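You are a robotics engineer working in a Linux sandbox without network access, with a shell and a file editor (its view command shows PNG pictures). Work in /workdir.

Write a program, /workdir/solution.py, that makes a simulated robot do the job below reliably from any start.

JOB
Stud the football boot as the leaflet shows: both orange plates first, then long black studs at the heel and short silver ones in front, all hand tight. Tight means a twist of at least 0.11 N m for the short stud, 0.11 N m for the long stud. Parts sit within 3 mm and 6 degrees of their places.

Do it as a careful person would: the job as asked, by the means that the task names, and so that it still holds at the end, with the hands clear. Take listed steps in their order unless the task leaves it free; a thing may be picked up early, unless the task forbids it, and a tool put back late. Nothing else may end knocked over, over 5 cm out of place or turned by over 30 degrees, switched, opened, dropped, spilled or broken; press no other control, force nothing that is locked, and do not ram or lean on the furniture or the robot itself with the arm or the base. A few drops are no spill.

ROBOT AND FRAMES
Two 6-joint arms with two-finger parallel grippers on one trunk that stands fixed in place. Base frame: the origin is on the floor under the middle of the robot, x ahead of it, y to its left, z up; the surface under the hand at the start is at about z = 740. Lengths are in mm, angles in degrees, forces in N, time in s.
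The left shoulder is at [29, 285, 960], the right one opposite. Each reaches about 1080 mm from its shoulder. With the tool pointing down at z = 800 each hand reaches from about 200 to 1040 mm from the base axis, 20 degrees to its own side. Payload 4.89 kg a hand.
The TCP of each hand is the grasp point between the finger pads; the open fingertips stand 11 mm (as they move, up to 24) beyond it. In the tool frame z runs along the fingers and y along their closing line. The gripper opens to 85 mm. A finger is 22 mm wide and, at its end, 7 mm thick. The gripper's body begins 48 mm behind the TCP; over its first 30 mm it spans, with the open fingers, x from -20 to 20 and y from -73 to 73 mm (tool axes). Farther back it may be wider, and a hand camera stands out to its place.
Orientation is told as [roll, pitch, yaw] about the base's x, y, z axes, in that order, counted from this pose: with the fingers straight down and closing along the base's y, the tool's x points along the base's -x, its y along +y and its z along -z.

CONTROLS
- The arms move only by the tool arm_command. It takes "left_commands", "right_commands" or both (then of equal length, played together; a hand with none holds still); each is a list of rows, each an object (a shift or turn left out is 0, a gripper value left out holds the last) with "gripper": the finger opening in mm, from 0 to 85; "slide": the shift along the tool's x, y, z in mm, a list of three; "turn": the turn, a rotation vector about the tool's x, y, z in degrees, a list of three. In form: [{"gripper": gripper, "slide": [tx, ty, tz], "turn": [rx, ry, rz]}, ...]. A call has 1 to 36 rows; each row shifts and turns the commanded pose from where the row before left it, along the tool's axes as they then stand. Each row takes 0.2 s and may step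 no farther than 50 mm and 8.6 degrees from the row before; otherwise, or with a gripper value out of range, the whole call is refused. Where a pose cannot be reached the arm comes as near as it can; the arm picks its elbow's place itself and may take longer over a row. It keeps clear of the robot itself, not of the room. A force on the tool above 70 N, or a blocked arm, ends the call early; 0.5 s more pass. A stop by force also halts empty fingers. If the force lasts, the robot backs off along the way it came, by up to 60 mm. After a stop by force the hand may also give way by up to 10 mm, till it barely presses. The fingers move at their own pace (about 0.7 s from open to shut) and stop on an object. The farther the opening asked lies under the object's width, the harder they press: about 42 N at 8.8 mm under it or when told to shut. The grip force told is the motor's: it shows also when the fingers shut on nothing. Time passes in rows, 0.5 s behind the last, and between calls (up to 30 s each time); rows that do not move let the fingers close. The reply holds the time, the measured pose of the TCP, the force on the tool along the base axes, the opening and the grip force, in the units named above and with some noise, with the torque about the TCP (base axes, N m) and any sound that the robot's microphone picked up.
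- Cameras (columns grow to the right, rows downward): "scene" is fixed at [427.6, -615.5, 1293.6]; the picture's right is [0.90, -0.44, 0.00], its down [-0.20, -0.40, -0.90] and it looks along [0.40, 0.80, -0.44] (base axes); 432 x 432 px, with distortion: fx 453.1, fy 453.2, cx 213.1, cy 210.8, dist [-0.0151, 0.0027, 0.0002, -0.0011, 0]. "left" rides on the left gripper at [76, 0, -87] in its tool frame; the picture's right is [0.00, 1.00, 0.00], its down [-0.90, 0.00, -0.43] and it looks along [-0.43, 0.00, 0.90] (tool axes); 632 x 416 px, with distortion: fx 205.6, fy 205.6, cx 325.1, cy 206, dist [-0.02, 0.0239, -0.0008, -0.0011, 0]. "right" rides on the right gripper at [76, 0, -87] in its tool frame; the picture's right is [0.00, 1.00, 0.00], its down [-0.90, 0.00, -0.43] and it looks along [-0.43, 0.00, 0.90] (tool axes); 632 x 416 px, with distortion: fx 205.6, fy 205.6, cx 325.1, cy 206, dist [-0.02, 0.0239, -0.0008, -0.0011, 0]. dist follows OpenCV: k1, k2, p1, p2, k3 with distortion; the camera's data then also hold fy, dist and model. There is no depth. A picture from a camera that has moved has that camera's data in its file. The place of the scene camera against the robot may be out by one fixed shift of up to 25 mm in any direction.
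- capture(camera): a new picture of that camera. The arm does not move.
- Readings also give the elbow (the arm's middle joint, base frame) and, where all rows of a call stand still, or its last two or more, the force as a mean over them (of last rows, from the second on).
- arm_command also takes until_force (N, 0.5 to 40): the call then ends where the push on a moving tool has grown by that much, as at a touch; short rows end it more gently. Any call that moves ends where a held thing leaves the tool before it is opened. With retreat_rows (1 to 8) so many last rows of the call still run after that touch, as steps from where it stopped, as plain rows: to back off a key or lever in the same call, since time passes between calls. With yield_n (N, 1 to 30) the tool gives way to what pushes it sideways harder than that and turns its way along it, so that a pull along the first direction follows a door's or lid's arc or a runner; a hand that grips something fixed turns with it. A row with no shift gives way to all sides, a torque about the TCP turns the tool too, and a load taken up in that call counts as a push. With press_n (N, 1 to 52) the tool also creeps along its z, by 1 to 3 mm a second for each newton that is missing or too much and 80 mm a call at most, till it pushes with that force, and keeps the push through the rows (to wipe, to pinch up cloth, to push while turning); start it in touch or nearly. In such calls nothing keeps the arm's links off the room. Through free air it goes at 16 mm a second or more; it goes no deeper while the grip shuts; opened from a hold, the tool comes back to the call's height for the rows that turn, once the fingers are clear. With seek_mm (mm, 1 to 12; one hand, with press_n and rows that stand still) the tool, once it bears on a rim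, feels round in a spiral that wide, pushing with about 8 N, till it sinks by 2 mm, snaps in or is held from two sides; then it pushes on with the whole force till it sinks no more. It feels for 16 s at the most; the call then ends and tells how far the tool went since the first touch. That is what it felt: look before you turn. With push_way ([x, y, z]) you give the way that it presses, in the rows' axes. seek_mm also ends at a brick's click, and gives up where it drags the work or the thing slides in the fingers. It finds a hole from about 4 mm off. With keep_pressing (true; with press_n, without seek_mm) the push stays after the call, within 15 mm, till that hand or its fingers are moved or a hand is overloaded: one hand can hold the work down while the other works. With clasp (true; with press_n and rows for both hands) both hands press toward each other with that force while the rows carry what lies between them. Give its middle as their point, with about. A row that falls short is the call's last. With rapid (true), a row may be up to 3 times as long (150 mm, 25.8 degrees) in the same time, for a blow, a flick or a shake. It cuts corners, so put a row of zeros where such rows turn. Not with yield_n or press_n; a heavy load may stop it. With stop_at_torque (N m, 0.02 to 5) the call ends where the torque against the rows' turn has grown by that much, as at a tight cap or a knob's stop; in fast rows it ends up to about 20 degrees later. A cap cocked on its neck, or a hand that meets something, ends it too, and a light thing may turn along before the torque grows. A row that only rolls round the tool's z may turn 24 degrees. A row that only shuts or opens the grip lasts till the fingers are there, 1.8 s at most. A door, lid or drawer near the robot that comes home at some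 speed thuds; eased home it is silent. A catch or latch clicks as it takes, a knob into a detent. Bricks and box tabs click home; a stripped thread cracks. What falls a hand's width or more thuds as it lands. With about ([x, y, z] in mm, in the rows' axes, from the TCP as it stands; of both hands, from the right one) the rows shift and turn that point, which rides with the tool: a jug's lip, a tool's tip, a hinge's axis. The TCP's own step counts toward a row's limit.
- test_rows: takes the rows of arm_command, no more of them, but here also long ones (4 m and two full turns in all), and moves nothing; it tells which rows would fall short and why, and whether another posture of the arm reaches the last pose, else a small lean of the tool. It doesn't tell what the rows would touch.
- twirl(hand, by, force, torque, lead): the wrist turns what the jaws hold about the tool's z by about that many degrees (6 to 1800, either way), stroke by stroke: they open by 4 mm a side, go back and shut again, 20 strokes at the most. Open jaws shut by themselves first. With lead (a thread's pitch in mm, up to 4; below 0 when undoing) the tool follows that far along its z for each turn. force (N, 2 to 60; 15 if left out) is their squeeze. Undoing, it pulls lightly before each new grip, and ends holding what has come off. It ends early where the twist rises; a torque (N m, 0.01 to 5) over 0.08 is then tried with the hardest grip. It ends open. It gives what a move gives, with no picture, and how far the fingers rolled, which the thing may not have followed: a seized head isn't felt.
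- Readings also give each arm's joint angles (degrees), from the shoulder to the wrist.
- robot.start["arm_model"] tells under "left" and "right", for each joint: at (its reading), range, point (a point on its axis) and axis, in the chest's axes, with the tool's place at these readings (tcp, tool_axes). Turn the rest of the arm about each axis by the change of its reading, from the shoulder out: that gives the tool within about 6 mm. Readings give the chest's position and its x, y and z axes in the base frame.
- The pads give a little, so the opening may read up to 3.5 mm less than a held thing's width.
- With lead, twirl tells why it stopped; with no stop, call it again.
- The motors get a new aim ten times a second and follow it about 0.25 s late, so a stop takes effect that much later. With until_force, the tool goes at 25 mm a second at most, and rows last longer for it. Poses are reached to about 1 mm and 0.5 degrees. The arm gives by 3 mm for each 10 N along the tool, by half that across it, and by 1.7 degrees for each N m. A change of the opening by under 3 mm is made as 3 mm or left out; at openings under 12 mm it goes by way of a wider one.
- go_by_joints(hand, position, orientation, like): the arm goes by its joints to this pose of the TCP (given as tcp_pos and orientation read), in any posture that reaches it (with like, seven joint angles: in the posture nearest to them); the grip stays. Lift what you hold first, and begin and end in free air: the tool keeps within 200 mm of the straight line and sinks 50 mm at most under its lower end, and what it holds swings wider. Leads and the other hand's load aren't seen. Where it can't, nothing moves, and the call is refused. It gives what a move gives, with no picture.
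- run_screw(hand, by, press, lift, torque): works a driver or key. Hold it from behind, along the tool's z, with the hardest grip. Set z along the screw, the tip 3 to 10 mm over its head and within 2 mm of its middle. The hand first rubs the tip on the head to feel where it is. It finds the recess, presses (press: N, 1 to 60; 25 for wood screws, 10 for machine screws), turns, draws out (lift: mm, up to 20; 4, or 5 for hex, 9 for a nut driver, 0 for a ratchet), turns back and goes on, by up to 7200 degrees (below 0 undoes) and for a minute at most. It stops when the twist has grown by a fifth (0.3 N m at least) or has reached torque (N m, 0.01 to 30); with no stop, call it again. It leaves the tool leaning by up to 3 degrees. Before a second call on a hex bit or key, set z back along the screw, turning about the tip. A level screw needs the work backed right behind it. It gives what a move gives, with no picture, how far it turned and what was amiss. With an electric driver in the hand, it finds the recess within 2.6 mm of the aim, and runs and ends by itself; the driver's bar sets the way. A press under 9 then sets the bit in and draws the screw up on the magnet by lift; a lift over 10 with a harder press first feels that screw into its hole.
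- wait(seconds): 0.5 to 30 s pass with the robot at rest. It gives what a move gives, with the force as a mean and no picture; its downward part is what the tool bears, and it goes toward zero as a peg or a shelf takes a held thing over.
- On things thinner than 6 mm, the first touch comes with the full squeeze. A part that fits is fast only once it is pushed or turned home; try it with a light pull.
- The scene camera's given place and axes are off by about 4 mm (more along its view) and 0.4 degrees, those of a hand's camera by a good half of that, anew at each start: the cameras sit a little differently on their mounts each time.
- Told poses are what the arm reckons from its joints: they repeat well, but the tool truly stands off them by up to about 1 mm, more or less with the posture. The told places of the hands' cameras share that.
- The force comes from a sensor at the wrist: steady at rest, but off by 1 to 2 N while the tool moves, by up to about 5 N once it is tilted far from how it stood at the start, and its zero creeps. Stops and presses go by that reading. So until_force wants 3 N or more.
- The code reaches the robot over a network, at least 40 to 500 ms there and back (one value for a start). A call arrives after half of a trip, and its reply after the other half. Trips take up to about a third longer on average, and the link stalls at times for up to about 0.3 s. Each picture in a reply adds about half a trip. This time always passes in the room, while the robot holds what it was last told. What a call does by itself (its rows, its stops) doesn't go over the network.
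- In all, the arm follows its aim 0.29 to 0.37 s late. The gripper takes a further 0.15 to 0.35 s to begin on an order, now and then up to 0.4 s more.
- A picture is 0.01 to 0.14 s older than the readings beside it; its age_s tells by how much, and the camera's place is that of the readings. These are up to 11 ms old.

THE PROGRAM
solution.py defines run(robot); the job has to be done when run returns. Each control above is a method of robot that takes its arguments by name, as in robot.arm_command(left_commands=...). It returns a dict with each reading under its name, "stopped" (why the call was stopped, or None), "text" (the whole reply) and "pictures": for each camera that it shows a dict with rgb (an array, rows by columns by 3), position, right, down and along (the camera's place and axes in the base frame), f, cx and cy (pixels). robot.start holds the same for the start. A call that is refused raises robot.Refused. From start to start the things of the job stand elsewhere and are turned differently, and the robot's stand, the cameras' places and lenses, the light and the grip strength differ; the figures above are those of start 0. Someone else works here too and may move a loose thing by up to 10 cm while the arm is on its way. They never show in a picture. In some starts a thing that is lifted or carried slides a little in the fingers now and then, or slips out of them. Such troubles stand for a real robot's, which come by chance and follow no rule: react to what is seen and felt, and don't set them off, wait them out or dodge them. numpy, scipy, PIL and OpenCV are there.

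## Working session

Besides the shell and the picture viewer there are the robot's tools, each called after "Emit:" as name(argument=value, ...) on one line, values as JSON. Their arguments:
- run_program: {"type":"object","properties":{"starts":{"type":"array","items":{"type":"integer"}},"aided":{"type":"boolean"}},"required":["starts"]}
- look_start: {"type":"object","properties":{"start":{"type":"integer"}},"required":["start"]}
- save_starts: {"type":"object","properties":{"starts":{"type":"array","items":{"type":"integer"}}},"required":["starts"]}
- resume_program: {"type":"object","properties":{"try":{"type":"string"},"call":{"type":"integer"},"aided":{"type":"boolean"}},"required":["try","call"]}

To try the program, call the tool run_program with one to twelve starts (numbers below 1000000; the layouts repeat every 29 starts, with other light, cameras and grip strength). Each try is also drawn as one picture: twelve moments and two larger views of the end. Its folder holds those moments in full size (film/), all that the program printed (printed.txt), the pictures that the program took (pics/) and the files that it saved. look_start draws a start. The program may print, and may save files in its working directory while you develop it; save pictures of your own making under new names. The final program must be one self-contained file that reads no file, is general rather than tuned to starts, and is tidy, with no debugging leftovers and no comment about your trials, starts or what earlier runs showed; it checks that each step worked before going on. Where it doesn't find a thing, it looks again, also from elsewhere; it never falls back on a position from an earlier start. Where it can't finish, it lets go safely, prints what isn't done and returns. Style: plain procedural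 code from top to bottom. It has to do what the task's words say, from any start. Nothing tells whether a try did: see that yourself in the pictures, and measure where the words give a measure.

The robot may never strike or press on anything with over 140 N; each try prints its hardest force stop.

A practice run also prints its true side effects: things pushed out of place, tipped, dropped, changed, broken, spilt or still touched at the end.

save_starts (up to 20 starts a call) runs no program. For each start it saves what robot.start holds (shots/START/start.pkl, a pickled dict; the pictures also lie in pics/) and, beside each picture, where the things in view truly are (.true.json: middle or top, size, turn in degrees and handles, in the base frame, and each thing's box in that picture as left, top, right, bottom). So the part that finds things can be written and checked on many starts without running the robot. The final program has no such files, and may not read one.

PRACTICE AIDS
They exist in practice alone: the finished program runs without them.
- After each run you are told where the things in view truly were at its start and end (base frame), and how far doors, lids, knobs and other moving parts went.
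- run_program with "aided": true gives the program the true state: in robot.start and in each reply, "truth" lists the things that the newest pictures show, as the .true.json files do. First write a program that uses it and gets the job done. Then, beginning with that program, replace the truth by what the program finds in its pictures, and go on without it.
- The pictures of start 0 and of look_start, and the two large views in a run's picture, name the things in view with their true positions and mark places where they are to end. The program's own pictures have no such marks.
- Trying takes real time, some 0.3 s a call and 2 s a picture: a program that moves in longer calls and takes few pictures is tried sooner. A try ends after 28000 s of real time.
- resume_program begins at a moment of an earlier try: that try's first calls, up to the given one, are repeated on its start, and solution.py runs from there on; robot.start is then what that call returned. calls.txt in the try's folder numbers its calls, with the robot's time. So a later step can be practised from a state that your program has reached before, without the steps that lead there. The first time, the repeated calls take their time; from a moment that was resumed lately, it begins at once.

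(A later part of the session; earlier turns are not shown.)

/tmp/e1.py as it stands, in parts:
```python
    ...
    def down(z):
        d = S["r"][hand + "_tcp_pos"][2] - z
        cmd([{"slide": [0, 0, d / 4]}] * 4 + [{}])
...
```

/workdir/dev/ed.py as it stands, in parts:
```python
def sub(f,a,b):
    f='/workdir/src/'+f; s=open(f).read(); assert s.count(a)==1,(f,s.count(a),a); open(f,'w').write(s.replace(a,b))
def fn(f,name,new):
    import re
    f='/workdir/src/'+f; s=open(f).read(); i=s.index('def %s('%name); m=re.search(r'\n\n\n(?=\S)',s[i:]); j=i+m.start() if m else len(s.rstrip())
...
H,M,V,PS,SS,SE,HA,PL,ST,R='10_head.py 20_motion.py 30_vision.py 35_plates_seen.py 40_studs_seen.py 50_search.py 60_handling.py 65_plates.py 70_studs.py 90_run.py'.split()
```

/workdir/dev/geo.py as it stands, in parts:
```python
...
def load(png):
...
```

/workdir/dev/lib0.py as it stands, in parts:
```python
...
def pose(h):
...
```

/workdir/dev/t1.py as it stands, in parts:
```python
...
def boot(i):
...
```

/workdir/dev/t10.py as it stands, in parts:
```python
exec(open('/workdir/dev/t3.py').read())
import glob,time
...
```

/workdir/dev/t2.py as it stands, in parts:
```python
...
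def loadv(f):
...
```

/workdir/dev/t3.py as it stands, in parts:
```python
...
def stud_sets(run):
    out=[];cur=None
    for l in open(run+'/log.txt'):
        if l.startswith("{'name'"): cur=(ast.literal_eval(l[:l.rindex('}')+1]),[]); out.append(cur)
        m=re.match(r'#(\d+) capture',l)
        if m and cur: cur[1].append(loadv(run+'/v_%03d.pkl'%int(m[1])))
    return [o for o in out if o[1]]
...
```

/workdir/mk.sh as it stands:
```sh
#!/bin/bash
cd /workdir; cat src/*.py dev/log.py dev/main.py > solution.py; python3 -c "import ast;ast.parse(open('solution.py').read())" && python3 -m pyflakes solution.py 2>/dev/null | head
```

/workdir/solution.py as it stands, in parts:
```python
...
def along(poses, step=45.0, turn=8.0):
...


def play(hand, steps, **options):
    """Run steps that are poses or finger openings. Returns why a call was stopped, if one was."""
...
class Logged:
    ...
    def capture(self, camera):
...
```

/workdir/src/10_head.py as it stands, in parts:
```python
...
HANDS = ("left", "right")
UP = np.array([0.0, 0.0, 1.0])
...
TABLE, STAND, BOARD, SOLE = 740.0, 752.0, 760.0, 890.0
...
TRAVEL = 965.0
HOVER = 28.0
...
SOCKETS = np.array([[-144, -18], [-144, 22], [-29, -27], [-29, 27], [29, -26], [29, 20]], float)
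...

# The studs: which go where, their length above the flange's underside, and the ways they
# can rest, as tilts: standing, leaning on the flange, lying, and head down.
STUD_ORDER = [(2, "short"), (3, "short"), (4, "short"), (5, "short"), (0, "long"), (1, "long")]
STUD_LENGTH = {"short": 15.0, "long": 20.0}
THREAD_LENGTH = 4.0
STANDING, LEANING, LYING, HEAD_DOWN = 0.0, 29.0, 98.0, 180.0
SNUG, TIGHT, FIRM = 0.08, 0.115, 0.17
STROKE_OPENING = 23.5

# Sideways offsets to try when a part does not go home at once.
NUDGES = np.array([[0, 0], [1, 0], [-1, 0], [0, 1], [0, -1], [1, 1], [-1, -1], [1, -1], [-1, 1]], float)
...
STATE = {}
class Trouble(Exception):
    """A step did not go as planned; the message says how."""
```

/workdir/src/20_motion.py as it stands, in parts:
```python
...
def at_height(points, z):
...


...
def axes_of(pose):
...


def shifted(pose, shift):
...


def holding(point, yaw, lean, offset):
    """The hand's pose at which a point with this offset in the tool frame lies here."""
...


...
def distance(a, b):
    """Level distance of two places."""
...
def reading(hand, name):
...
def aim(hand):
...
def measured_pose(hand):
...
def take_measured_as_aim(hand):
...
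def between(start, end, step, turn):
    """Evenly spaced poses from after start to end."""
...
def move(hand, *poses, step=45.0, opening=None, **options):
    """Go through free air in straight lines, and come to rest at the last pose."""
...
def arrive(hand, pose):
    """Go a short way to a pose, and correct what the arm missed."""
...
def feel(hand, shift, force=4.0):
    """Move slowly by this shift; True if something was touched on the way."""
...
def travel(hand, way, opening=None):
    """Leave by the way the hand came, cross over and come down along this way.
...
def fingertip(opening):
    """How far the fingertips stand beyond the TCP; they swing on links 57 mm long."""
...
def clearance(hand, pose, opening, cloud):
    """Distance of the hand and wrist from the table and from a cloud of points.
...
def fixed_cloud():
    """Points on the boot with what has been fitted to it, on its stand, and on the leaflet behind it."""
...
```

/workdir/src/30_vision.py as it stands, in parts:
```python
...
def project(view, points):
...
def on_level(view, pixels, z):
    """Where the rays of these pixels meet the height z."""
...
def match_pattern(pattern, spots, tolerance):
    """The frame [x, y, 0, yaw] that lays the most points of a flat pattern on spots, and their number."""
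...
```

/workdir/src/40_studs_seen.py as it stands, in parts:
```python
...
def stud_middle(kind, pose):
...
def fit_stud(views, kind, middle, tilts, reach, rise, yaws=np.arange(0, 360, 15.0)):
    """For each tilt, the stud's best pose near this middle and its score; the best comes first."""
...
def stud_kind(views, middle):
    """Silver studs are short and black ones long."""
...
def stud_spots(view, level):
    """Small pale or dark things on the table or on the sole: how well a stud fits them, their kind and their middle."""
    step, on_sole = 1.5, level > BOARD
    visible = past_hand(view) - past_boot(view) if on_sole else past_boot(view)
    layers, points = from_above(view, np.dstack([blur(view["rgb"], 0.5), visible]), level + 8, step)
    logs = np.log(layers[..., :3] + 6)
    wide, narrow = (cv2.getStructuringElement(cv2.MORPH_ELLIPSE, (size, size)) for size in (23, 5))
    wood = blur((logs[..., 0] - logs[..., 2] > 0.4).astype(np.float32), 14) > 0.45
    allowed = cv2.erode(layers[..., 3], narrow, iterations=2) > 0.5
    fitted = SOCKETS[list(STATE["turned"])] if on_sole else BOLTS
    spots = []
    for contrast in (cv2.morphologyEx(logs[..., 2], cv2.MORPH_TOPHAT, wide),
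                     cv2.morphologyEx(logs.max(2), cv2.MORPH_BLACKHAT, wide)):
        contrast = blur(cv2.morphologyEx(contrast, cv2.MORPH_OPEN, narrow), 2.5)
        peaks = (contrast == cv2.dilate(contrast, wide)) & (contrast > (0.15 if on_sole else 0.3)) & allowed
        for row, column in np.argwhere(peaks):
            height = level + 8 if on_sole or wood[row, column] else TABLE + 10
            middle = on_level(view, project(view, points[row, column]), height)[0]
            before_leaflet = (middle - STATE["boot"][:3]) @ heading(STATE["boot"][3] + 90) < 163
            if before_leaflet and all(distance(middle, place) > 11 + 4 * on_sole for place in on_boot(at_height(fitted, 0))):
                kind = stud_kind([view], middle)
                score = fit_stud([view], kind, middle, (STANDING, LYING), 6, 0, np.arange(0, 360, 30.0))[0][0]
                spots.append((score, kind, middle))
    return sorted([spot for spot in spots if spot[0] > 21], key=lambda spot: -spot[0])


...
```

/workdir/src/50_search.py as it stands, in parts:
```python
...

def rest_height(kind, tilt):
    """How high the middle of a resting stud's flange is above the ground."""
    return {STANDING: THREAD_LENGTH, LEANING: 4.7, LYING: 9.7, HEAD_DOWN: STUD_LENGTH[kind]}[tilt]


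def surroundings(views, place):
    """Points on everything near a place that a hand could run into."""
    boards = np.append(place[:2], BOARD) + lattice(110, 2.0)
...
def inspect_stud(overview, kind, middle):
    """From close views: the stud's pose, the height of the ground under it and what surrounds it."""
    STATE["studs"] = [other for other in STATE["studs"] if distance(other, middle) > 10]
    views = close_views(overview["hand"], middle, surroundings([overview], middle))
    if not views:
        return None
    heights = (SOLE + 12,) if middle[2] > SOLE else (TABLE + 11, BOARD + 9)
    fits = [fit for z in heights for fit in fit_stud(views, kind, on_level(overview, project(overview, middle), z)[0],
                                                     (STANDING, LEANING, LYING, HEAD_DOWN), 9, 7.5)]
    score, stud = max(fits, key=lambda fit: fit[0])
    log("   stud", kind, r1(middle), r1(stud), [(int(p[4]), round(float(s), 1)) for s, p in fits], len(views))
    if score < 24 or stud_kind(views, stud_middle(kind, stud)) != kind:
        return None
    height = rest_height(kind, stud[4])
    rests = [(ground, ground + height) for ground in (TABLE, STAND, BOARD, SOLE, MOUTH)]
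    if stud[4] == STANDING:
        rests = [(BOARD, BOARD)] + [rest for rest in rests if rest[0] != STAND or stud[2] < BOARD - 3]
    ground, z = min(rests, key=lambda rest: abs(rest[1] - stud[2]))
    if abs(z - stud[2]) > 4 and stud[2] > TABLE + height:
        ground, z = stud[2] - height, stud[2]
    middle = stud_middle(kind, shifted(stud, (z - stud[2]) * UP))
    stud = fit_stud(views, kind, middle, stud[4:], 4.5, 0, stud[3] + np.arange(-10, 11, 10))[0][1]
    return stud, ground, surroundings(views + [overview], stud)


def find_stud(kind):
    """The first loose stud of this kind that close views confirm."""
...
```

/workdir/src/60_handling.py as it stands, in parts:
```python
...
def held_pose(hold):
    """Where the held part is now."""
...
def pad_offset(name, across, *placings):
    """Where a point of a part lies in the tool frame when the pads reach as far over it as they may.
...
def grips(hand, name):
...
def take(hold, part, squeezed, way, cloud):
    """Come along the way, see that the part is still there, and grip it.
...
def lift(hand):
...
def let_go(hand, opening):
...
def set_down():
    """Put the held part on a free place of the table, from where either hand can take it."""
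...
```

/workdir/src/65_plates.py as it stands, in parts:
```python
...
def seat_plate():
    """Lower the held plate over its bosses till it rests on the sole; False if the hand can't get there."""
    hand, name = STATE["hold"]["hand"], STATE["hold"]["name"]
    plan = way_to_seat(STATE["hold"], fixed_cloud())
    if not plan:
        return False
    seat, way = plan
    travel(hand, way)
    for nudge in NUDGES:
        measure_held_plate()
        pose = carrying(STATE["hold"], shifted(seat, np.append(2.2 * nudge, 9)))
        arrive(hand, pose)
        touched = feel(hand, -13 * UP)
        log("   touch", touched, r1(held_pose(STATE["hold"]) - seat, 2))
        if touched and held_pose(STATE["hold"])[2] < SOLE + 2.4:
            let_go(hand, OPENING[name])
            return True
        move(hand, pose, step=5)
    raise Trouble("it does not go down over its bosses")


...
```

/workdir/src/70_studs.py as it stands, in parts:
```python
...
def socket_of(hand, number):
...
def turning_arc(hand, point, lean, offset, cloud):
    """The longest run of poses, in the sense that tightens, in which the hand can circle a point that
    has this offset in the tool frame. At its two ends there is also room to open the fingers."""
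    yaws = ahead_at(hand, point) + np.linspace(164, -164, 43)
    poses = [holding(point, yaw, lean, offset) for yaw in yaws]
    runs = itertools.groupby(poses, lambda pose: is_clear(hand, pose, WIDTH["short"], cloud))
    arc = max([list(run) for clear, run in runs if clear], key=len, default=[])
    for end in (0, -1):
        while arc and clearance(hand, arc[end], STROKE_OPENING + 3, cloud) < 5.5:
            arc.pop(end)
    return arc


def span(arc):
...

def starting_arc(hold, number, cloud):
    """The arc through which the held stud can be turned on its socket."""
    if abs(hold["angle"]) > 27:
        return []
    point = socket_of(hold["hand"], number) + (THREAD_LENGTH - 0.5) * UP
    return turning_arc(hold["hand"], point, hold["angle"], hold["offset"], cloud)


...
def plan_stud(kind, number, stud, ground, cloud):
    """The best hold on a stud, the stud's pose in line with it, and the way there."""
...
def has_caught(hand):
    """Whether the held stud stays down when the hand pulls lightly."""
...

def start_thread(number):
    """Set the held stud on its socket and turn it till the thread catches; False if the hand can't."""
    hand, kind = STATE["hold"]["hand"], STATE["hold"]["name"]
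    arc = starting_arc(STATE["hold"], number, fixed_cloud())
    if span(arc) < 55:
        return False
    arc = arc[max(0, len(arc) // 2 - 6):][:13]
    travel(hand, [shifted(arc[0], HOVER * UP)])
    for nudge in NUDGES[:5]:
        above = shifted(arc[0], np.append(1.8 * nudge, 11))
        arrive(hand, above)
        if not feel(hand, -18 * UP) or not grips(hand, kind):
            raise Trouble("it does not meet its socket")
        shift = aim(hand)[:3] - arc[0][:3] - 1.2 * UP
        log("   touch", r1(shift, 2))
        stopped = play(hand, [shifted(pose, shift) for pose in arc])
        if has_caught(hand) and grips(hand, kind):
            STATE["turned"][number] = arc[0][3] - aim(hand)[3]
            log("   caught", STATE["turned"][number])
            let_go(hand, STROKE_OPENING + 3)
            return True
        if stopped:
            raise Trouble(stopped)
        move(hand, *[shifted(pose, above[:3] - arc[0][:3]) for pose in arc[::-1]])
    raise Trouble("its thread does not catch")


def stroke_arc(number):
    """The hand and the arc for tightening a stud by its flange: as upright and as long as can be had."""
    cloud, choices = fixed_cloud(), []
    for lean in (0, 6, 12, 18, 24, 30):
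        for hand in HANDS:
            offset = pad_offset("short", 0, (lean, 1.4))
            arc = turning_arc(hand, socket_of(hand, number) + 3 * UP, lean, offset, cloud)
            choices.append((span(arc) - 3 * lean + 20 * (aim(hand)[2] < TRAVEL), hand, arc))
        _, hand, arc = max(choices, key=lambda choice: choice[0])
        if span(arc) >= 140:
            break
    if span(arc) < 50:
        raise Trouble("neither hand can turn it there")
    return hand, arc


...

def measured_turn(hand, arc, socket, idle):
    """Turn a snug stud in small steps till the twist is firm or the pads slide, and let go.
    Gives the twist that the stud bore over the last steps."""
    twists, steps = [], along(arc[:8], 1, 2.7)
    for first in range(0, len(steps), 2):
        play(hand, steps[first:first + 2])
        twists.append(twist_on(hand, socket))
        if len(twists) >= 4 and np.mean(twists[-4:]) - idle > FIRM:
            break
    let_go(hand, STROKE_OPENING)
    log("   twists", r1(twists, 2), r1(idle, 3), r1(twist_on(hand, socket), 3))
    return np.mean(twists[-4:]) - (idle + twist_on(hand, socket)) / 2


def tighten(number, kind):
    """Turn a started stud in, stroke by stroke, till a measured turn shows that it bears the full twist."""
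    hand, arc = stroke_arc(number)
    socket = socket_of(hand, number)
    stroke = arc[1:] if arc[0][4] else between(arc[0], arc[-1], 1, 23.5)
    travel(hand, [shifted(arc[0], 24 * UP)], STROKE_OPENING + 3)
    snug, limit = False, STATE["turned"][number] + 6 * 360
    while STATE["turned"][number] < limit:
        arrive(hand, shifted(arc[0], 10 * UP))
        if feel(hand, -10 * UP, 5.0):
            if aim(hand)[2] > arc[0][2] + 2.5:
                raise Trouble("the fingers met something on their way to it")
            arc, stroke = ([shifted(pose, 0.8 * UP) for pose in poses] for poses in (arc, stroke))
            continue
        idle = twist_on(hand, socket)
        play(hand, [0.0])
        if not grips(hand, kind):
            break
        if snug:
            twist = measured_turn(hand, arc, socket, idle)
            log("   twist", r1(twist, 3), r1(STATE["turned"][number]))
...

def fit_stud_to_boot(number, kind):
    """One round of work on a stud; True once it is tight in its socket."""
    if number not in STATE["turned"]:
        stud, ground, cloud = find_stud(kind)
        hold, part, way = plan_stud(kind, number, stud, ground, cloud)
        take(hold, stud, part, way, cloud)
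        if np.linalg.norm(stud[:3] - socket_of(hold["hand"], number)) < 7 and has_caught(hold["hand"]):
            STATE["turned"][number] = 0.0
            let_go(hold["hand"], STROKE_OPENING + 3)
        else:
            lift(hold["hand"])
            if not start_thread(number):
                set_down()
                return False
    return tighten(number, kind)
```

```bash
cd /workdir && head -3 runs/019_start96/calls.txt; cat runs/019_start96/printed.txt | head; sed -n 1,60p runs/019_start96/solution.py | tail -32; head -5 runs/019_start96/log.txt | cut -c1-200; grep -n "   turned\|   twist \|boot \[" runs/018_start96/log.txt | head -12; grep -n "^#1[23][0-9] " runs/018_start96/log.txt | cut -c1-150
```

```text
1 2.1 s arm_command
2 4.4 s arm_command
3 5.8 s arm_command
        t = robot.capture(camera=hand).get("truth", [])
        return [(x["yaw"], x["centre"][2]) for x in t if "stud" in x["name"] and x["centre"][2] > 895]
    def down(z):
        d = S["r"][hand + "_tcp_pos"][2] - z
        cmd([{"slide": [0, 0, d / 4]}] * 4 + [{}])
    cmd([{}]); log("start", st(), yaw())
    def stroke(z, step, n, every=None, **kw):
        y0 = S["r"][hand + "_orientation"][2]
        down(z); log(" down", st()); cmd([{"gripper": 0}]); log(" shut", st())
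        if every:
            for k in range(n // every):
                cmd([{"turn": [0, 0, step]}] * every, **kw); log("  ", st(), yaw())
        else:
            cmd([{"turn": [0, 0, step]}] * n, **kw); log(" turned", st())
        cmd([{"gripper": 24}])
        back = (y0 - S["r"][hand + "_orientation"][2] + 1) % 360 - 1
        m = int(back // 20) + 1
        cmd([{"slide": [0, 0, -3]}] + [{"turn": [0, 0, -back / m]}] * m + [{}])
        log("stroke", z, step, n, kw, "->", yaw())
    def press(force, steps=8, step=2.7):
        y0 = S["r"][hand + "_orientation"][2]
        down(941); cmd([{"gripper": 0}]); cmd([{"slide": [0, 0, 2]}] * 6, until_force=4); log(" touch", st())
        cmd([{}] * 3, press_n=force, keep_pressing=True); log(" pressed", st(), S["r"][hand + "_tcp_pos"])
        for k in range(steps):
            cmd([{"turn": [0, 0, step]}] * 2, press_n=force, keep_pressing=True); log("  ", st(), S["r"][hand + "_ft_torque"], S["r"][hand + "_tcp_pos"])
        cmd([{"slide": [0, 0, -5]}] * 4 + [{"gripper": 24}])
        back = (y0 - S["r"][hand + "_orientation"][2] + 1) % 360 - 1
        m = int(back // 20) + 1
        cmd([{"turn": [0, 0, -back / m]}] * m + [{}])
        log("press", force, "->", yaw())
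    stroke(920.7, 2.7, 12, 2)
    press(20); press(30); press(40); press(40); press(50)
start z931.5 yaw144.9 F[0.5, 0.0, 0.4] Tz0.000 g23.7  [(-76.0, 900.0)]
 down z920.6 yaw144.9 F[-0.1, -0.4, 0.5] Tz0.020 g23.7 
 shut z920.8 yaw144.9 F[-1.6, -1.5, 0.5] Tz0.000 g17.9 
   z920.8 yaw139.8 F[-2.7, -1.9, 0.4] Tz0.050 g17.9  [(-81.0, 900.0)]
   z920.8 yaw134.3 F[-2.5, -1.8, 0.9] Tz0.080 g17.9  [(-87.0, 900.0)]
17:   boot [837.17, -11.06, -1.62, -90.07, 0.0, -0.12, 0.25] 0.69 [3.0, 2.0, 4.0, 4.0, 2.0, 3.0]
31:   boot [836.82, -11.66, -1.12, -90.07, 0.0, -0.38, 0.12] 0.65 [3.0, 3.0, 4.0, 4.0, 4.0, 3.1]
140:   turned 422.1 False
147:   turned 749.7 False
154:   turned 1077.8 False
161:   turned 1405.8 False
168:   turned 1527.2 True
186:   twist 0.086 1527.2
187:   turned 1581.4 True
205:   twist 0.088 1581.4
206:   turned 1635.9 True
225:   twist 0.078 1635.9
148:#120 t264.8 l n16  [810.0, 18.2, 930.4] [0.1, 0.1, 144.9] F [0.5, 0.3, -0.5] T [-0.05, 0.08, 0.0] g 23.1 0.1 
149:#121 t266.1 l n2  [810.2, 17.8, 931.0] [0.1, 0.2, 144.8] F [0.3, 0.4, 0.3] T [-0.06, 0.04, -0.02] g 23.1 0.0 
150:#122 t268.0 l n5 {'until_force': 5.0} [810.3, 17.7, 921.2] [0.1, 0.2, 144.8] F [0.3, -0.9, 0.1] T [0.12, 0.07, 0.0] g 23.1 0.0 
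151:#123 t269.5 l n1  [810.1, 17.3, 921.4] [0.2, 0.2, 144.8] F [-1.0, -2.2, 0.1] T [0.09, 0.04, 0.01] g 17.9 24.8 
152:#124 t273.2 l n14 {'stop_at_torque': 0.08} [810.2, 17.6, 920.9] [0.1, 0.0, 176.6] F [0.3, -0.4, -0.1] T [-0.02, 0.05, -0.01] g 17.9 25.0 
153:#125 t274.7 l n1  [810.2, 17.6, 921.0] [0.1, 0.0, 176.7] F [-0.2, -0.1, -0.3] T [0.01, -0.01, 0.0] g 24.1 0.0 
155:#126 t278.8 l n16  [810.5, 18.2, 931.0] [0.0, 0.0, 145.0] F [0.7, -0.5, 0.1] T [0.08, 0.13, 0.0] g 24.1 0.0 
156:#127 t280.1 l n2  [810.5, 18.1, 931.0] [-0.1, 0.0, 144.8] F [0.7, -0.4, -0.2] T [0.06, 0.12, -0.01] g 24.1 0.0 
157:#128 t282.1 l n5 {'until_force': 5.0} [810.5, 18.0, 920.9] [-0.1, 0.0, 144.8] F [0.5, 0.4, 0.0] T [-0.07, 0.1, 0.01] g 24.1 0.0 
158:#129 t283.6 l n1  [810.1, 17.6, 921.1] [0.0, 0.0, 144.7] F [-0.6, -1.5, 0.8] T [-0.14, 0.18, -0.01] g 17.9 24.3 
159:#130 t287.7 l n14 {'stop_at_torque': 0.08} [810.1, 17.9, 920.6] [0.2, 0.0, 176.9] F [-3.1, -1.6, -0.3] T [-0.03, 0.11, 0.01] g 17.9 24.5 
160:#131 t289.6 l n1  [810.5, 18.1, 920.8] [0.0, 0.2, 176.9] F [-0.1, -0.3, 0.0] T [0.03, -0.01, 0.0] g 23.7 0.2 
162:#132 t293.8 l n16  [810.2, 18.6, 930.7] [0.1, 0.2, 145.1] F [0.3, 0.3, 0.7] T [-0.04, 0.05, 0.0] g 23.7 0.0 
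163:#133 t295.1 l n2  [810.1, 18.4, 930.5] [0.1, 0.1, 144.9] F [0.4, 0.1, 0.2] T [-0.02, 0.07, 0.0] g 23.7 0.0 
164:#134 t297.0 l n5 {'until_force': 5.0} [810.3, 18.1, 920.6] [0.1, 0.1, 144.9] F [0.4, 0.4, 0.5] T [-0.06, 0.08, 0.01] g 23.7 0.2 
165:#135 t298.6 l n1  [810.0, 17.7, 920.7] [0.2, 0.1, 144.9] F [-0.9, -2.0, 0.3] T [0.01, 0.11, 0.0] g 17.9 25.3 
166:#136 t300.8 l n14 {'stop_at_torque': 0.08} [810.6, 18.1, 921.0] [-0.2, 0.3, 23.9] F [2.6, -0.3, 1.3] T [0.05, 0.05, -0.01] g 17.6 24.8 STOP stoppe
167:#137 t302.3 l n1  [809.6, 17.6, 920.2] [-0.2, 0.3, 23.5] F [0.6, 0.0, 0.1] T [0.0, 0.12, 0.0] g 23.7 0.1 
169:#138 t304.6 l n7  [810.7, 18.1, 931.4] [0.3, -0.1, 145.2] F [0.9, -0.1, 0.1] T [0.01, 0.14, 0.0] g 23.7 0.0 
170:#139 t305.9 l n2  [810.7, 18.2, 931.4] [0.3, -0.1, 144.9] F [0.7, -0.1, 0.2] T [0.01, 0.13, 0.0] g 23.7 0.0 
```

```bash
cd /workdir && cat src/10_head.py src/20_motion.py > solution.py && cat >> solution.py <<'E'


LOG = open("log.txt", "w")
def log(*a): print(*a, file=LOG); LOG.flush()
def r1(v, n=1): return np.round(np.array(v, float), n).tolist()
def twist_on(hand, point):
    lever = (reading(hand, "tcp_pos") - point) / 1000
    return (reading(hand, "ft_torque") + np.cross(lever, reading(hand, "ft_force")))[2]
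def run(robot):
    hand = "left"
    S0 = dict(robot.start)
    STATE.update(robot=robot, reply=robot.start, aim={}, aim_axes={}, way_out={h: [] for h in HANDS}, arms=ARMS)
    take_measured_as_aim(hand)
    def yaw():
        t = robot.capture(camera=hand).get("truth", [])
        return [(x["yaw"], x["centre"][2]) for x in t if "stud" in x["name"] and x["centre"][2] > 895]
    top = np.array([810.1, 17.7, 910.0])
    move(hand, shifted(aim(hand), 15 * UP))
    def press(force, lean, across, gap=0.0, way=False):
        y0 = 10.0
        off = np.array([across, 0, fingertip(gap)])
        arc = [holding(top, y0 - k * 2.7, lean, off) for k in range(19)]
        move(hand, shifted(arc[0], 9 * UP), opening=gap); arrive(hand, shifted(arc[0], 8 * UP))
        idle = twist_on(hand, top); F0 = reading(hand, "ft_force")
        t = feel(hand, -12 * UP); dz = aim(hand)[2] - arc[0][2]
        arc = [shifted(p, dz * UP) for p in arc]
        kw = dict(press_n=force, keep_pressing=True)
        def rows(poses):
            p, ax, out = aim(hand), STATE["aim_axes"][hand], []
            for q in poses:
                out.append({"slide": ((q[:3] - p[:3]) @ ax).round(4).tolist(), "turn": Rotation.from_matrix(ax.T @ axes_of(q)).as_rotvec(degrees=True).round(4).tolist()})
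                p, ax = q, axes_of(q)
            extra = {"push_way": (-UP @ STATE["aim_axes"][hand]).round(4).tolist()} if way else {}
            STATE["reply"] = robot.arm_command(left_commands=out, **kw, **extra); STATE["aim"][hand], STATE["aim_axes"][hand] = p, ax
            if STATE["reply"]["stopped"]: log("STOP", STATE["reply"]["stopped"])
        rows([arc[0]] * 3)
        log("press", force, lean, across, gap, way, "dz", r1(dz), "idle", r1(idle, 3), r1(reading(hand, "ft_force") - F0), r1(measured_pose(hand) - arc[0]), reading(hand, "finger_gap"))
        tw = []; FF = []
        for k in range(1, 19, 2):
            rows(arc[k:k + 2]); tw.append(twist_on(hand, top) - idle); FF.append(r1(reading(hand, "ft_force") - F0, 0))
        log("    ", r1(tw, 2), FF[::2], r1(measured_pose(hand) - arc[-1]), reading(hand, "finger_gap"))
        take_measured_as_aim(hand)
        move(hand, shifted(aim(hand), 20 * UP), step=7)
        log("   ->", yaw(), r1(twist_on(hand, top), 3))
    log(yaw())
    press(45, 12, 10.0, 0, True)
    press(45, 12, 10.0, 0, False)
    press(45, 6, 10.0, 0, True)
    press(45, 6, 0.0, 0, True)
    press(45, 20, 10.0, 0, True)
    press(45, 12, 8.0, 0, True)
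    press(45, 12, 10.0, 5, True)
    press(45, 0, 0.0, 0)
    press(45, 0, 0.0, 5)
E
python3 - <<'E' >> solution.py
import pickle
r=pickle.load(open('/workdir/runs/018_start96/v_004.pkl','rb'))
print('array=np.array')
import numpy as np
print('ARMS=',{h:{k:(v if np.ndim(v) else float(v)) for k,v in a.items()} for h,a in r['state']['arms'].items()})
E
tail -2 solution.py
```

```text
array=np.array
ARMS= {'left': {'shoulder': array([ 60.2, 420. , 960. ]), 'offset': -134.03102999999996, 'length': 817.0065876629145, 'wrist': 99.93722030074784, 'hand': 242.06842000000003}, 'right': {'shoulder': array([  60.2, -420. ,  960. ]), 'offset': 134.04722999999998, 'length': 817.0971800865701, 'wrist': 99.99235492898316, 'hand': 242.06897999999998}}
```

Emit:
resume_program(try="018_start96", call=139, aided=true)

```text
start 96: the program crashed; ended at 333 s after 17 calls; force stops 0; side effects: fb stud2 is still touched; picture: runs/021_start96/film.png
truly, at the start (base frame, mm): forefoot plate middle [701.0, 270.0, 768.0], turned -90.0 degrees; heel plate middle [804.0, 271.0, 762.0], turned -90.0 degrees; short stud middle [760.0, -224.0, 765.0], turned -63.0 degrees; short stud middle [806.0, -313.0, 765.0], turned -63.0 degrees; short stud middle [809.0, -199.0, 765.0], turned -63.0 degrees; short stud middle [831.0, -244.0, 765.0], turned -63.0 degrees; long stud middle [783.0, -268.0, 768.0], turned -63.0 degrees; long stud middle [854.0, -289.0, 768.0], turned -63.0 degrees; plate rest middle [746.0, 271.0, 750.0], turned -90.0 degrees; stud holder middle [807.0, -256.0, 750.0], turned -63.0 degrees
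truly, at the end (base frame, mm): forefoot plate middle [836.0, -12.0, 898.0], turned -90.0 degrees; heel plate middle [839.0, 133.0, 893.0], turned -90.0 degrees; short stud middle [760.0, -224.0, 765.0], turned -63.0 degrees; short stud middle [806.0, -313.0, 765.0], turned -63.0 degrees; short stud middle [810.0, 17.0, 900.0], turned -99.0 degrees; short stud middle [831.0, -244.0, 765.0], turned -63.0 degrees; long stud middle [783.0, -269.0, 768.0], turned -63.0 degrees; long stud middle [854.0, -289.0, 768.0], turned -63.0 degrees; boot leaflet middle [1104.0, 24.0, 873.0], turned -91.0 degrees; plate rest middle [746.0, 271.0, 750.0], turned -90.0 degrees; stud holder middle [807.0, -257.0, 750.0], turned -63.0 degrees
Traceback (most recent call last):
  File "solution.py", line 480, in run
    press(45, 12, 10.0, 0, True)
    ~~~~~^^^^^^^^^^^^^^^^^^^^^^^
  File "solution.py", line 477, in press
    move(hand, shifted(aim(hand), 20 * UP), step=7)
    ~~~~^^^^^^^^^^^^^^^^^^^^^^^^^^^^^^^^^^^^^^^^^^^
  File "solution.py", line 282, in move
    raise Trouble(stopped)
<run_path>.Trouble: the arm fell short
```

```bash
cd /workdir && cat runs/021_start96/log.txt | cut -c1-260
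```

```text
[(-76.0, 900.0)]
press 45 12 10.0 0 True dz -0.4 idle -0.009 [-2.6, 1.4, 28.9] [0.1, 0.3, -0.2, 0.1, 0.5] 0.0
     [0.07, 0.05, 0.13, 0.16, 0.18, 0.16, 0.21, 0.2, 0.19] [[-4.0, 3.0, 44.0], [-4.0, 3.0, 44.0], [-3.0, 0.0, 44.0], [-3.0, -0.0, 44.0], [-3.0, -1.0, 44.0]] [1.0, -0.6, -0.2, 0.5, 0.6] 0.0
```

```bash
cd /workdir && python3 - <<'E'
s=open('solution.py').read()
s=s.replace("        move(hand, shifted(aim(hand), 20 * UP), step=7)\n","        play(hand, along([aim(hand), shifted(aim(hand), 30 * UP)], 8) + [shifted(aim(hand), 30 * UP)]); take_measured_as_aim(hand); log('   up', r1(aim(hand) - arc[-1]))\n")
open('solution.py','w').write(s)
E
```

```text
(no output)
```

Emit:
resume_program(try="018_start96", call=139, aided=true)

```text
start 96: the program ran to its end; ended at 514 s after 139 calls; force stops 0; side effects: fb stud2 is still touched; picture: runs/022_start96/film.png
truly, at the start (base frame, mm): forefoot plate middle [701.0, 270.0, 768.0], turned -90.0 degrees; heel plate middle [804.0, 271.0, 762.0], turned -90.0 degrees; short stud middle [760.0, -224.0, 765.0], turned -63.0 degrees; short stud middle [806.0, -313.0, 765.0], turned -63.0 degrees; short stud middle [809.0, -199.0, 765.0], turned -63.0 degrees; short stud middle [831.0, -244.0, 765.0], turned -63.0 degrees; long stud middle [783.0, -268.0, 768.0], turned -63.0 degrees; long stud middle [854.0, -289.0, 768.0], turned -63.0 degrees; plate rest middle [746.0, 271.0, 750.0], turned -90.0 degrees; stud holder middle [807.0, -256.0, 750.0], turned -63.0 degrees
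truly, at the end (base frame, mm): forefoot plate middle [836.0, -12.0, 898.0], turned -90.0 degrees; heel plate middle [839.0, 133.0, 893.0], turned -90.0 degrees; short stud middle [760.0, -224.0, 765.0], turned -63.0 degrees; short stud middle [806.0, -313.0, 765.0], turned -63.0 degrees; short stud middle [810.0, 17.0, 900.0], turned -112.0 degrees; short stud middle [831.0, -244.0, 765.0], turned -63.0 degrees; long stud middle [783.0, -269.0, 768.0], turned -63.0 degrees; long stud middle [854.0, -289.0, 768.0], turned -63.0 degrees; boot leaflet middle [1104.0, 24.0, 873.0], turned -91.0 degrees; plate rest middle [746.0, 271.0, 750.0], turned -90.0 degrees; stud holder middle [807.0, -257.0, 750.0], turned -63.0 degrees
```

```bash
cd /workdir && cat runs/022_start96/log.txt | cut -c1-260
```

```text
[(-76.0, 900.0)]
press 45 12 10.0 0 True dz -0.4 idle -0.009 [-2.7, 1.8, 29.0] [0.1, 0.3, -0.2, 0.1, 0.5] 0.0
     [0.07, 0.09, 0.06, 0.16, 0.18, 0.17, 0.19, 0.1, 0.21] [[-4.0, 4.0, 44.0], [-5.0, 4.0, 46.0], [-4.0, -0.0, 44.0], [-4.0, -0.0, 46.0], [-2.0, -2.0, 44.0]] [0.7, -0.3, -0.2, 0.5, 0.8] 0.0
   up [0.8, 0.7, 2.0, 0.3, 0.0]
   -> [(-99.0, 900.0)] -0.001
press 45 12 10.0 0 False dz -0.2 idle -0.03 [-11.6, 2.5, 28.6] [0.3, -0.0, -0.3, -0.3, -0.3] 0.0
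     [0.15, 0.12, 0.17, 0.16, 0.17, 0.13, -0.01, 0.22, 0.25] [[-18.0, 5.0, 40.0], [-14.0, 1.0, 42.0], [-14.0, -1.0, 42.0], [-8.0, -3.0, 43.0], [0.0, 5.0, 45.0]] [11.5, 1.0, -9.9, 0.3, 2.3] 0.0
   up [10.5, -0.7, -7.4, -0.1, 0.2]
   -> [(-101.0, 900.0)] -0.008
press 45 6 10.0 0 True dz -0.4 idle -0.019 [-2.2, 1.3, 29.4] [-0.8, -0.8, -0.1, -0.0, -0.1] 0.0
     [0.1, 0.13, 0.17, 0.16, 0.19, 0.19, 0.17, 0.19, 0.13] [[-4.0, 1.0, 43.0], [-4.0, 0.0, 45.0], [-7.0, 0.0, 46.0], [-8.0, 1.0, 44.0], [-6.0, 2.0, 44.0]] [-1.6, -1.6, -0.5, 0.4, -0.3] 0.0
   up [-0.8, -1.1, 3.1, -0.3, -0.2]
   -> [(-103.0, 900.0)] -0.023
press 45 6 0.0 0 True dz -0.2 idle -0.009 [-3.6, 2.8, 31.3] [0.1, -0.2, -0.3, 0.3, 0.3] 0.0
     [0.11, 0.09, 0.16, 0.12, 0.19, -0.03, 0.19, 0.18, 0.14] [[-4.0, 1.0, 45.0], [-6.0, 1.0, 46.0], [-6.0, -1.0, 45.0], [-9.0, -1.0, 44.0], [-9.0, 0.0, 45.0]] [-2.0, -1.9, -0.6, 0.6, 0.7] 0.0
   up [0.3, -0.3, 3.1, -0.1, -0.1]
   -> [(-105.0, 900.0)] -0.041
press 45 20 10.0 0 True dz -0.2 idle -0.069 [-3.6, 3.2, 29.3] [-0.5, -0.2, -0.1, 0.2, 0.8] 0.0
     [0.15, 0.19, 0.18, 0.2, 0.13, 0.19, 0.26, 0.23, 0.24] [[-5.0, 3.0, 43.0], [-6.0, 3.0, 44.0], [-4.0, -1.0, 43.0], [-5.0, -0.0, 45.0], [-5.0, -2.0, 43.0]] [-0.3, -1.9, -0.4, 0.5, 1.2] 0.0
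   up [-0.1, -1.3, 1.2, 0.4, -0.3]
   -> [(-107.0, 900.0)] -0.0
press 45 12 8.0 0 True dz 0.0 idle -0.049 [-3.4, 1.3, 31.8] [-0.1, 0.4, -0.2, -0.3, 0.6] 0.0
     [0.21, 0.17, 0.2, 0.18, 0.16, 0.17, 0.22, 0.21, 0.19] [[-6.0, 2.0, 45.0], [-6.0, 1.0, 45.0], [-7.0, -3.0, 47.0], [-8.0, -2.0, 46.0], [-9.0, -2.0, 46.0]] [-1.3, -1.6, -0.6, 0.2, 0.7] 0.0
   up [1.0, 0.5, 2.2, -0.3, 0.3]
   -> [(-108.0, 900.0)] -0.029
press 45 12 10.0 5 True dz -0.4 idle -0.055 [-3.6, 2.5, 32.3] [-0.1, 0.5, -0.2, 0.0, 0.5] 0.0
     [0.14, 0.25, 0.15, 0.14, 0.22, 0.19, 0.18, 0.25, 0.22] [[-6.0, 4.0, 44.0], [-8.0, 3.0, 46.0], [-2.0, 2.0, 44.0], [-2.0, 2.0, 44.0], [-2.0, 1.0, 44.0]] [1.2, 0.8, -0.4, 0.3, 0.7] 0.0
   up [-0.0, -0.1, 1.8, 0.3, -0.3]
   -> [(-110.0, 900.0)] -0.019
press 45 0 0.0 0 False dz -0.6 idle -0.01 [-5.1, 2.0, 31.5] [0.2, 0.2, -0.0, -0.1, 0.5] 0.0
     [0.22, 0.22, 0.22, 0.11, 0.17, 0.17, 0.23, 0.13, 0.2] [[-5.0, 3.0, 43.0], [-4.0, -1.0, 47.0], [-5.0, 1.0, 46.0], [-5.0, -2.0, 46.0], [-6.0, -0.0, 44.0]] [0.1, -1.5, -0.1, 0.4, 0.7] 0.0
   up [0.2, -0.3, 3.1, -0.2, -0.0]
   -> [(-111.0, 900.0)] -0.02
press 45 0 0.0 5 False dz -0.8 idle -0.01 [-5.6, 4.5, 31.1] [0.2, 0.3, 0.1, 0.3, 0.7] 0.0
     [0.17, 0.19, 0.2, 0.2, 0.21, 0.21, 0.2, 0.22, 0.17] [[-7.0, 2.0, 44.0], [-4.0, 0.0, 45.0], [-7.0, 1.0, 44.0], [-7.0, -0.0, 43.0], [-7.0, 0.0, 44.0]] [-0.2, -1.9, -0.3, 0.5, 0.7] 0.0
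   up [2.4, -1.0, 0.3, -0.0, 0.8]
   -> [(-112.0, 900.0)] -0.001
```

```bash
cd /workdir && cp -r src /tmp/src_b18 && cat > /tmp/p.py <<'E'
exec(open('/workdir/dev/ed.py').read())
sub(H,'''# The studs: which go where, their length above the flange's underside, and the ways they
# can rest, as tilts: standing, leaning on the flange, lying, and head down.
''','''# The studs: which go where, their length above the flange's underside, their thread, and the
# ways they can rest, as tilts: standing, leaning on the flange, lying, and head down.
''')
sub(H,'''THREAD_LENGTH = 4.0
STANDING, LEANING, LYING, HEAD_DOWN = 0.0, 29.0, 98.0, 180.0
SNUG, TIGHT, FIRM = 0.08, 0.115, 0.17
STROKE_OPENING = 23.5
''','''THREAD_LENGTH, THREAD_PITCH, THREAD_TURN = 4.0, 0.8, 1540.0
STANDING, LEANING, LYING, HEAD_DOWN = 0.0, 27.0, 98.0, 180.0
RESTING_TILTS = {"short": (STANDING, LEANING, LYING, 114.0, 149.0, HEAD_DOWN),
                 "long": (STANDING, LEANING, LYING, HEAD_DOWN)}

# Twists in N m: a stud is snug, tight with a margin, or too stiff to go on by pinching.
SNUG, TIGHT, STIFF = 0.08, 0.125, 0.2
STROKE_OPENING = 23.5
FINGERTIP_PRESS = 45.0
''')
fn(SE,'rest_height','''
def rest_height(kind, tilt):
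    """How high the middle of a resting stud's flange is above the ground."""
    length, tilt = STUD_LENGTH[kind], np.radians(tilt)
    profile = np.array([[-THREAD_LENGTH, 2.5], [0.2, 9.8], [9.5, 8.7], [length - 0.9, 6.5], [length, 5.0]])
    return (profile @ [-np.cos(tilt), np.sin(tilt)]).max()
''')
sub(SE,'''    fits = [fit for z in heights for fit in fit_stud(views, kind, on_level(overview, project(overview, middle), z)[0],
                                                     (STANDING, LEANING, LYING, HEAD_DOWN), 9, 7.5)]
''','''    fits = [fit for z in heights for fit in fit_stud(views, kind, on_level(overview, project(overview, middle), z)[0],
                                                     RESTING_TILTS[kind], 9, 7.5)]
''')
sub(SE,'''    if score < 24 or stud_kind(views, stud_middle(kind, stud)) != kind:
        return None
''','''    if score < 24 or stud_kind(views, stud_middle(kind, stud)) != kind:
        return None
    if any(np.linalg.norm(stud[:3] - socket_of(overview["hand"], number)) < 10 for number in STATE["turned"]):
        return None
''')
sub(SS,'''                spots.append((score, kind, middle))
    return sorted([spot for spot in spots if spot[0] > 21], key=lambda spot: -spot[0])''','''                if score > (29 if on_sole and kind == "long" else 21):
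                    spots.append((score, kind, middle))
    return sorted(spots, key=lambda spot: -spot[0])''')
sub(ST,"clearance(hand, arc[end], STROKE_OPENING + 3, cloud) < 5.5","clearance(hand, arc[end], STROKE_OPENING + 3, cloud) < 6.5")
fn(ST,'start_thread','''
def start_thread(number):
    """Set the held stud on its socket and turn it till the thread catches; False if the hand can't."""
    hand, kind = STATE["hold"]["hand"], STATE["hold"]["name"]
    arc = middle_of(starting_arc(STATE["hold"], number, fixed_cloud()), 13)
    if span(arc) < 55:
        return False
    travel(hand, [shifted(arc[0], HOVER * UP)])
    for height, nudge in zip((24, 11, 11, 11, 11), NUDGES):
        above = np.append(1.8 * nudge, height)
        arrive(hand, shifted(arc[0], above))
        if not feel(hand, -(height + 7) * UP) or not grips(hand, kind) or aim(hand)[2] > arc[0][2] + 6:
            raise Trouble("it does not meet its socket")
        shift = aim(hand)[:3] - arc[0][:3] - 1.2 * UP
        log("   touch", r1(shift, 2))
        stopped = play(hand, [shifted(pose, shift) for pose in arc])
        STATE["turned"][number] = arc[0][3] - aim(hand)[3]
        if has_caught(hand) or not grips(hand, kind):
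            log("   caught", STATE["turned"][number])
            let_go(hand, STROKE_OPENING + 3)
            return True
        move(hand, shifted(aim(hand), 8 * UP))
        del STATE["turned"][number]
        if stopped:
            raise Trouble(stopped)
        move(hand, *[shifted(pose, 11 * UP) for pose in arc[::-1]])
    raise Trouble("its thread does not catch")
''')
sub(ST,'''def starting_arc(''','''def middle_of(arc, count):
    return arc[max(0, (len(arc) - count) // 2):][:count]


def starting_arc(''')
fn(ST,'stroke_arc','''
def working_arc(number, height, offset_at, wanted):
    """The hand and the arc for turning about a point above a socket: as upright as can be had, and as long
    as wanted. The point's offset in the tool frame is given as a function of the hand's lean."""
    cloud, choices = fixed_cloud(), []
    for lean in (0, 6, 12, 18, 24, 30):
        for hand in HANDS:
            arc = turning_arc(hand, socket_of(hand, number) + height * UP, lean, offset_at(lean), cloud)
            choices.append((min(span(arc), 2 * wanted) - 2 * lean + 20 * (aim(hand)[2] < TRAVEL), hand, arc))
        _, hand, arc = max(choices, key=lambda choice: choice[0] - 999 * (span(choice[2]) < 50))
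        if span(arc) >= wanted:
            break
    if span(arc) < 50:
        raise Trouble("neither hand can turn it there")
    return hand, arc


def run_in(number, kind):
    """Turn a started stud in by its flange, stroke by stroke, till it is snug or its thread should be used up."""
    hand, arc = working_arc(number, 6, lambda lean: pad_offset(kind, 0, (lean, 1.2)), 150)
    travel(hand, [shifted(arc[0], 24 * UP)], STROKE_OPENING + 3)
    bumps = 0
    while bumps < 4 and len(arc) > 3:
        arrive(hand, shifted(arc[0], 10 * UP))
        if feel(hand, -10 * UP, 5.0):
            move(hand, shifted(arc[0], 10 * UP))
            arc, bumps = arc[2:], bumps + 1
            continue
        play(hand, [0.0])
        if not grips(hand, kind):
            break
        left = THREAD_TURN - STATE["turned"][number]
        stroke = [pose for pose in arc if arc[0][3] - pose[3] < left + 30]
        stroke = stroke[1:] if arc[0][4] else between(stroke[0], stroke[-1], 1, 23.5)
        last = left < span(arc) + 100
        stopped = play(hand, stroke, stop_at_torque=SNUG if last else STIFF)
        let_go(hand, STROKE_OPENING)
        STATE["turned"][number] += arc[0][3] - aim(hand)[3]
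        log("   turned", r1(STATE["turned"][number]), bool(stopped))
        if STATE["turned"][number] > THREAD_TURN - (100 if stopped else 0) or stopped and not last:
            break
        back = [shifted(pose, 10 * UP) for pose in [arc[0], *stroke][::-1] if pose[3] > aim(hand)[3] - 4]
        if play(hand, along([aim(hand), shifted(aim(hand), 10 * UP), back[0]], 10) + back[1:]):
            raise Trouble("the hand was held up on its way back")
''')
fn(ST,'measured_turn','''
def press_home(number, kind):
    """Press the shut fingertips on a stud's top and turn it, which twists harder than a pinch can.
    Gives how far the stud stood above its seat, and the twist that it bore over the last steps."""
    hand, arc = working_arc(number, STUD_LENGTH[kind], lambda lean: np.array([9.0 * (lean > 0), 0, fingertip(0)]), 60)
    socket = socket_of(hand, number)
    arc = middle_of(arc, 8)
    travel(hand, [shifted(arc[0], 18 * UP)], 0)
    arrive(hand, shifted(arc[0], 10 * UP))
    idle = twist_on(hand, socket)
    touched = feel(hand, -14 * UP)
    proud = aim(hand)[2] - arc[0][2]
    if not touched or proud > THREAD_LENGTH + 1.5:
        del STATE["turned"][number]
        raise Trouble("it is not in its socket")
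    steps, twists = along([shifted(pose, proud * UP) for pose in arc], 1, 2.7), []
    press = {"press_n": FINGERTIP_PRESS, "keep_pressing": True, "push_way": (-UP @ axes_of(arc[0])).round(4).tolist()}
    for rows in [[aim(hand)] * 4, steps[:-12]] + [steps[first:][:2] for first in range(-12, 0, 2)]:
        if play(hand, rows, **press):
            twists = [idle]
            break
        twists.append(twist_on(hand, socket))
    play(hand, along([aim(hand), shifted(aim(hand), 32 * UP)], 8))
    take_measured_as_aim(hand)
    log("   twists", r1(twists, 2), r1(idle, 3), r1(twist_on(hand, socket), 3), "proud", r1(proud, 2), "lean", arc[0][4])
    return proud, np.median(twists[-5:]) - (idle + twist_on(hand, socket)) / 2
''')
fn(ST,'tighten','''
def tighten(number, kind):
    """Turn a started stud in till it is down on its plate and bears the full twist."""
    for _ in range(6):
        run_in(number, kind)
        proud, twist = press_home(number, kind)
        log("   twist", r1(twist, 3), r1(STATE["turned"][number]))
        if proud < 1.6 and twist >= TIGHT:
            print("The %s stud in socket %d bears %.2f N m." % (kind, number + 1, twist))
            return True
        STATE["turned"][number] = THREAD_TURN - max(50 if twist > SNUG else 300, 360 * (proud - 1) / THREAD_PITCH)
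    raise Trouble("it does not come tight")
''')
fn(ST,'fit_stud_to_boot','''
def fit_stud_to_boot(number, kind):
    """One round of work on a stud; True once it is tight in its socket."""
    if number not in STATE["turned"]:
        stud, ground, cloud = find_stud(kind)
        if stud[4] == STANDING and np.linalg.norm(stud[:3] - socket_of("left", number)) < 6:
            STATE["turned"][number] = 0.0
            return False
        hold, part, way = plan_stud(kind, number, stud, ground, cloud)
        take(hold, stud, part, way, cloud)
        lift(hold["hand"])
        if not start_thread(number):
            set_down()
            return False
    return tighten(number, kind)
''')
sub(PL,"np.append(2.2 * nudge, 9)","np.append(1.4 * nudge, 9)")
sub(PL,'''        touched = feel(hand, -13 * UP)
''','''        touched = feel(hand, -13 * UP)
        if touched and SOLE + 1.5 < held_pose(STATE["hold"])[2] < SOLE + 3.5:
            feel(hand, -6 * UP, 8.0)
''')
E
python3 /tmp/p.py && ./mk.sh && cat > /tmp/q.py <<'E'
exec(open('/workdir/dev/t3.py').read())
B=pickle.load(open('dev/boots.pkl','rb'))
calibrate_camera=lambda *a:None
for i in (0,2,3,11,16,17,19):
    S=B[i]; boot(i)
    f,c=match_pattern(SOCKETS,at_height(S,0),6)
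    STATE['boot']=f; STATE['boots']={h:f for h in HANDS}; STATE['done']=['forefoot','heel']
    row=[]; t0=time.time()
    for n,kind in STUD_ORDER:
        for args in ((6, lambda lean: pad_offset(kind, 0, (lean, 1.2)), 150),(STUD_LENGTH[kind], lambda lean: np.array([9.0 * (lean > 0), 0, fingertip(0)]), 60)):
            try: h,a=working_arc(n,*args); s='%s%d/%d'%(h[0],span(a),a[0][4])
            except Trouble as t: s='NONE'
            row.append('%-8s'%s)
        row.append('|'); STATE['done'].append(n)
    print(i,*row,'%.1f'%(time.time()-t0))
r='runs/018_start89'
for ns in ((639,643),(679,683)):
    vs=[loadv(r+'/v_%03d.pkl'%n) for n in ns]
    T=[t for t in vs[0]['truth'] if 'stud' in t['name'] and distance(t['centre'],[698,146])<30][0]
    print(T['centre'],[(r1(s),r1(p)) for s,p in fit_stud(vs,'short',np.array(T['centre'])+[1,1,2],RESTING_TILTS['short'],9,7.5)])
E
python3 /tmp/q.py
```

```text
0 l328/0   l328/0   | l156/12  l109/6   | r328/0   l328/0   | r281/0   r328/0   | l328/0   l328/0   | l328/0   l328/0   | 0.6
2 l328/0   l328/0   | l164/6   l140/6   | l281/0   l328/0   | l140/12  l124/12  | l328/0   l328/0   | l328/0   l328/0   | 0.6
3 r281/0   r328/0   | r124/24  r109/18  | r328/0   r328/0   | r156/18  r78/6    | l328/0   l328/0   | l156/12  l93/6    | 0.6
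11 r328/0   r328/0   | r328/0   r328/0   | r328/0   r328/0   | r265/0   r328/0   | l328/0   l328/0   | l140/24  l93/12   | 0.6
16 l328/0   l328/0   | l328/0   l156/6   | r328/0   l328/0   | l140/12  l124/12  | l328/0   l328/0   | l328/0   l328/0   | 0.7
17 l328/0   l328/0   | l140/24  l78/12   | r156/6   r140/6   | r140/30  r93/18   | l328/0   l328/0   | l328/0   l328/0   | 0.7
19 r281/0   r328/0   | r140/18  r109/12  | r328/0   r328/0   | r273/0   r328/0   | l328/0   l328/0   | l156/6   l124/6   | 0.6
[696.0, 145.0, 749.0] [(38.4, [692.5, 150.0, 751.9, 126.0, 114.0]), (31.3, [697.2, 143.9, 753.9, 336.0, 149.0]), (31.2, [695.7, 145.3, 752.9, 0.0, 180.0]), (29.9, [697.9, 147.7, 742.1, 72.0, 27.0]), (26.8, [695.5, 145.3, 746.2, 0.0, 0.0]), (26.6, [693.0, 150.0, 750.0, 123.0, 98.0])]
[701.0, 149.0, 749.0] [(38.1, [697.0, 152.0, 752.4, 144.0, 114.0]), (29.7, [701.5, 150.9, 745.9, 81.0, 27.0]), (28.8, [702.1, 147.5, 753.3, 276.0, 149.0]), (28.2, [701.5, 149.5, 752.1, 0.0, 180.0]), (25.9, [706.9, 152.4, 748.2, 27.0, 98.0]), (21.7, [701.5, 149.2, 746.8, 0.0, 0.0])]
```

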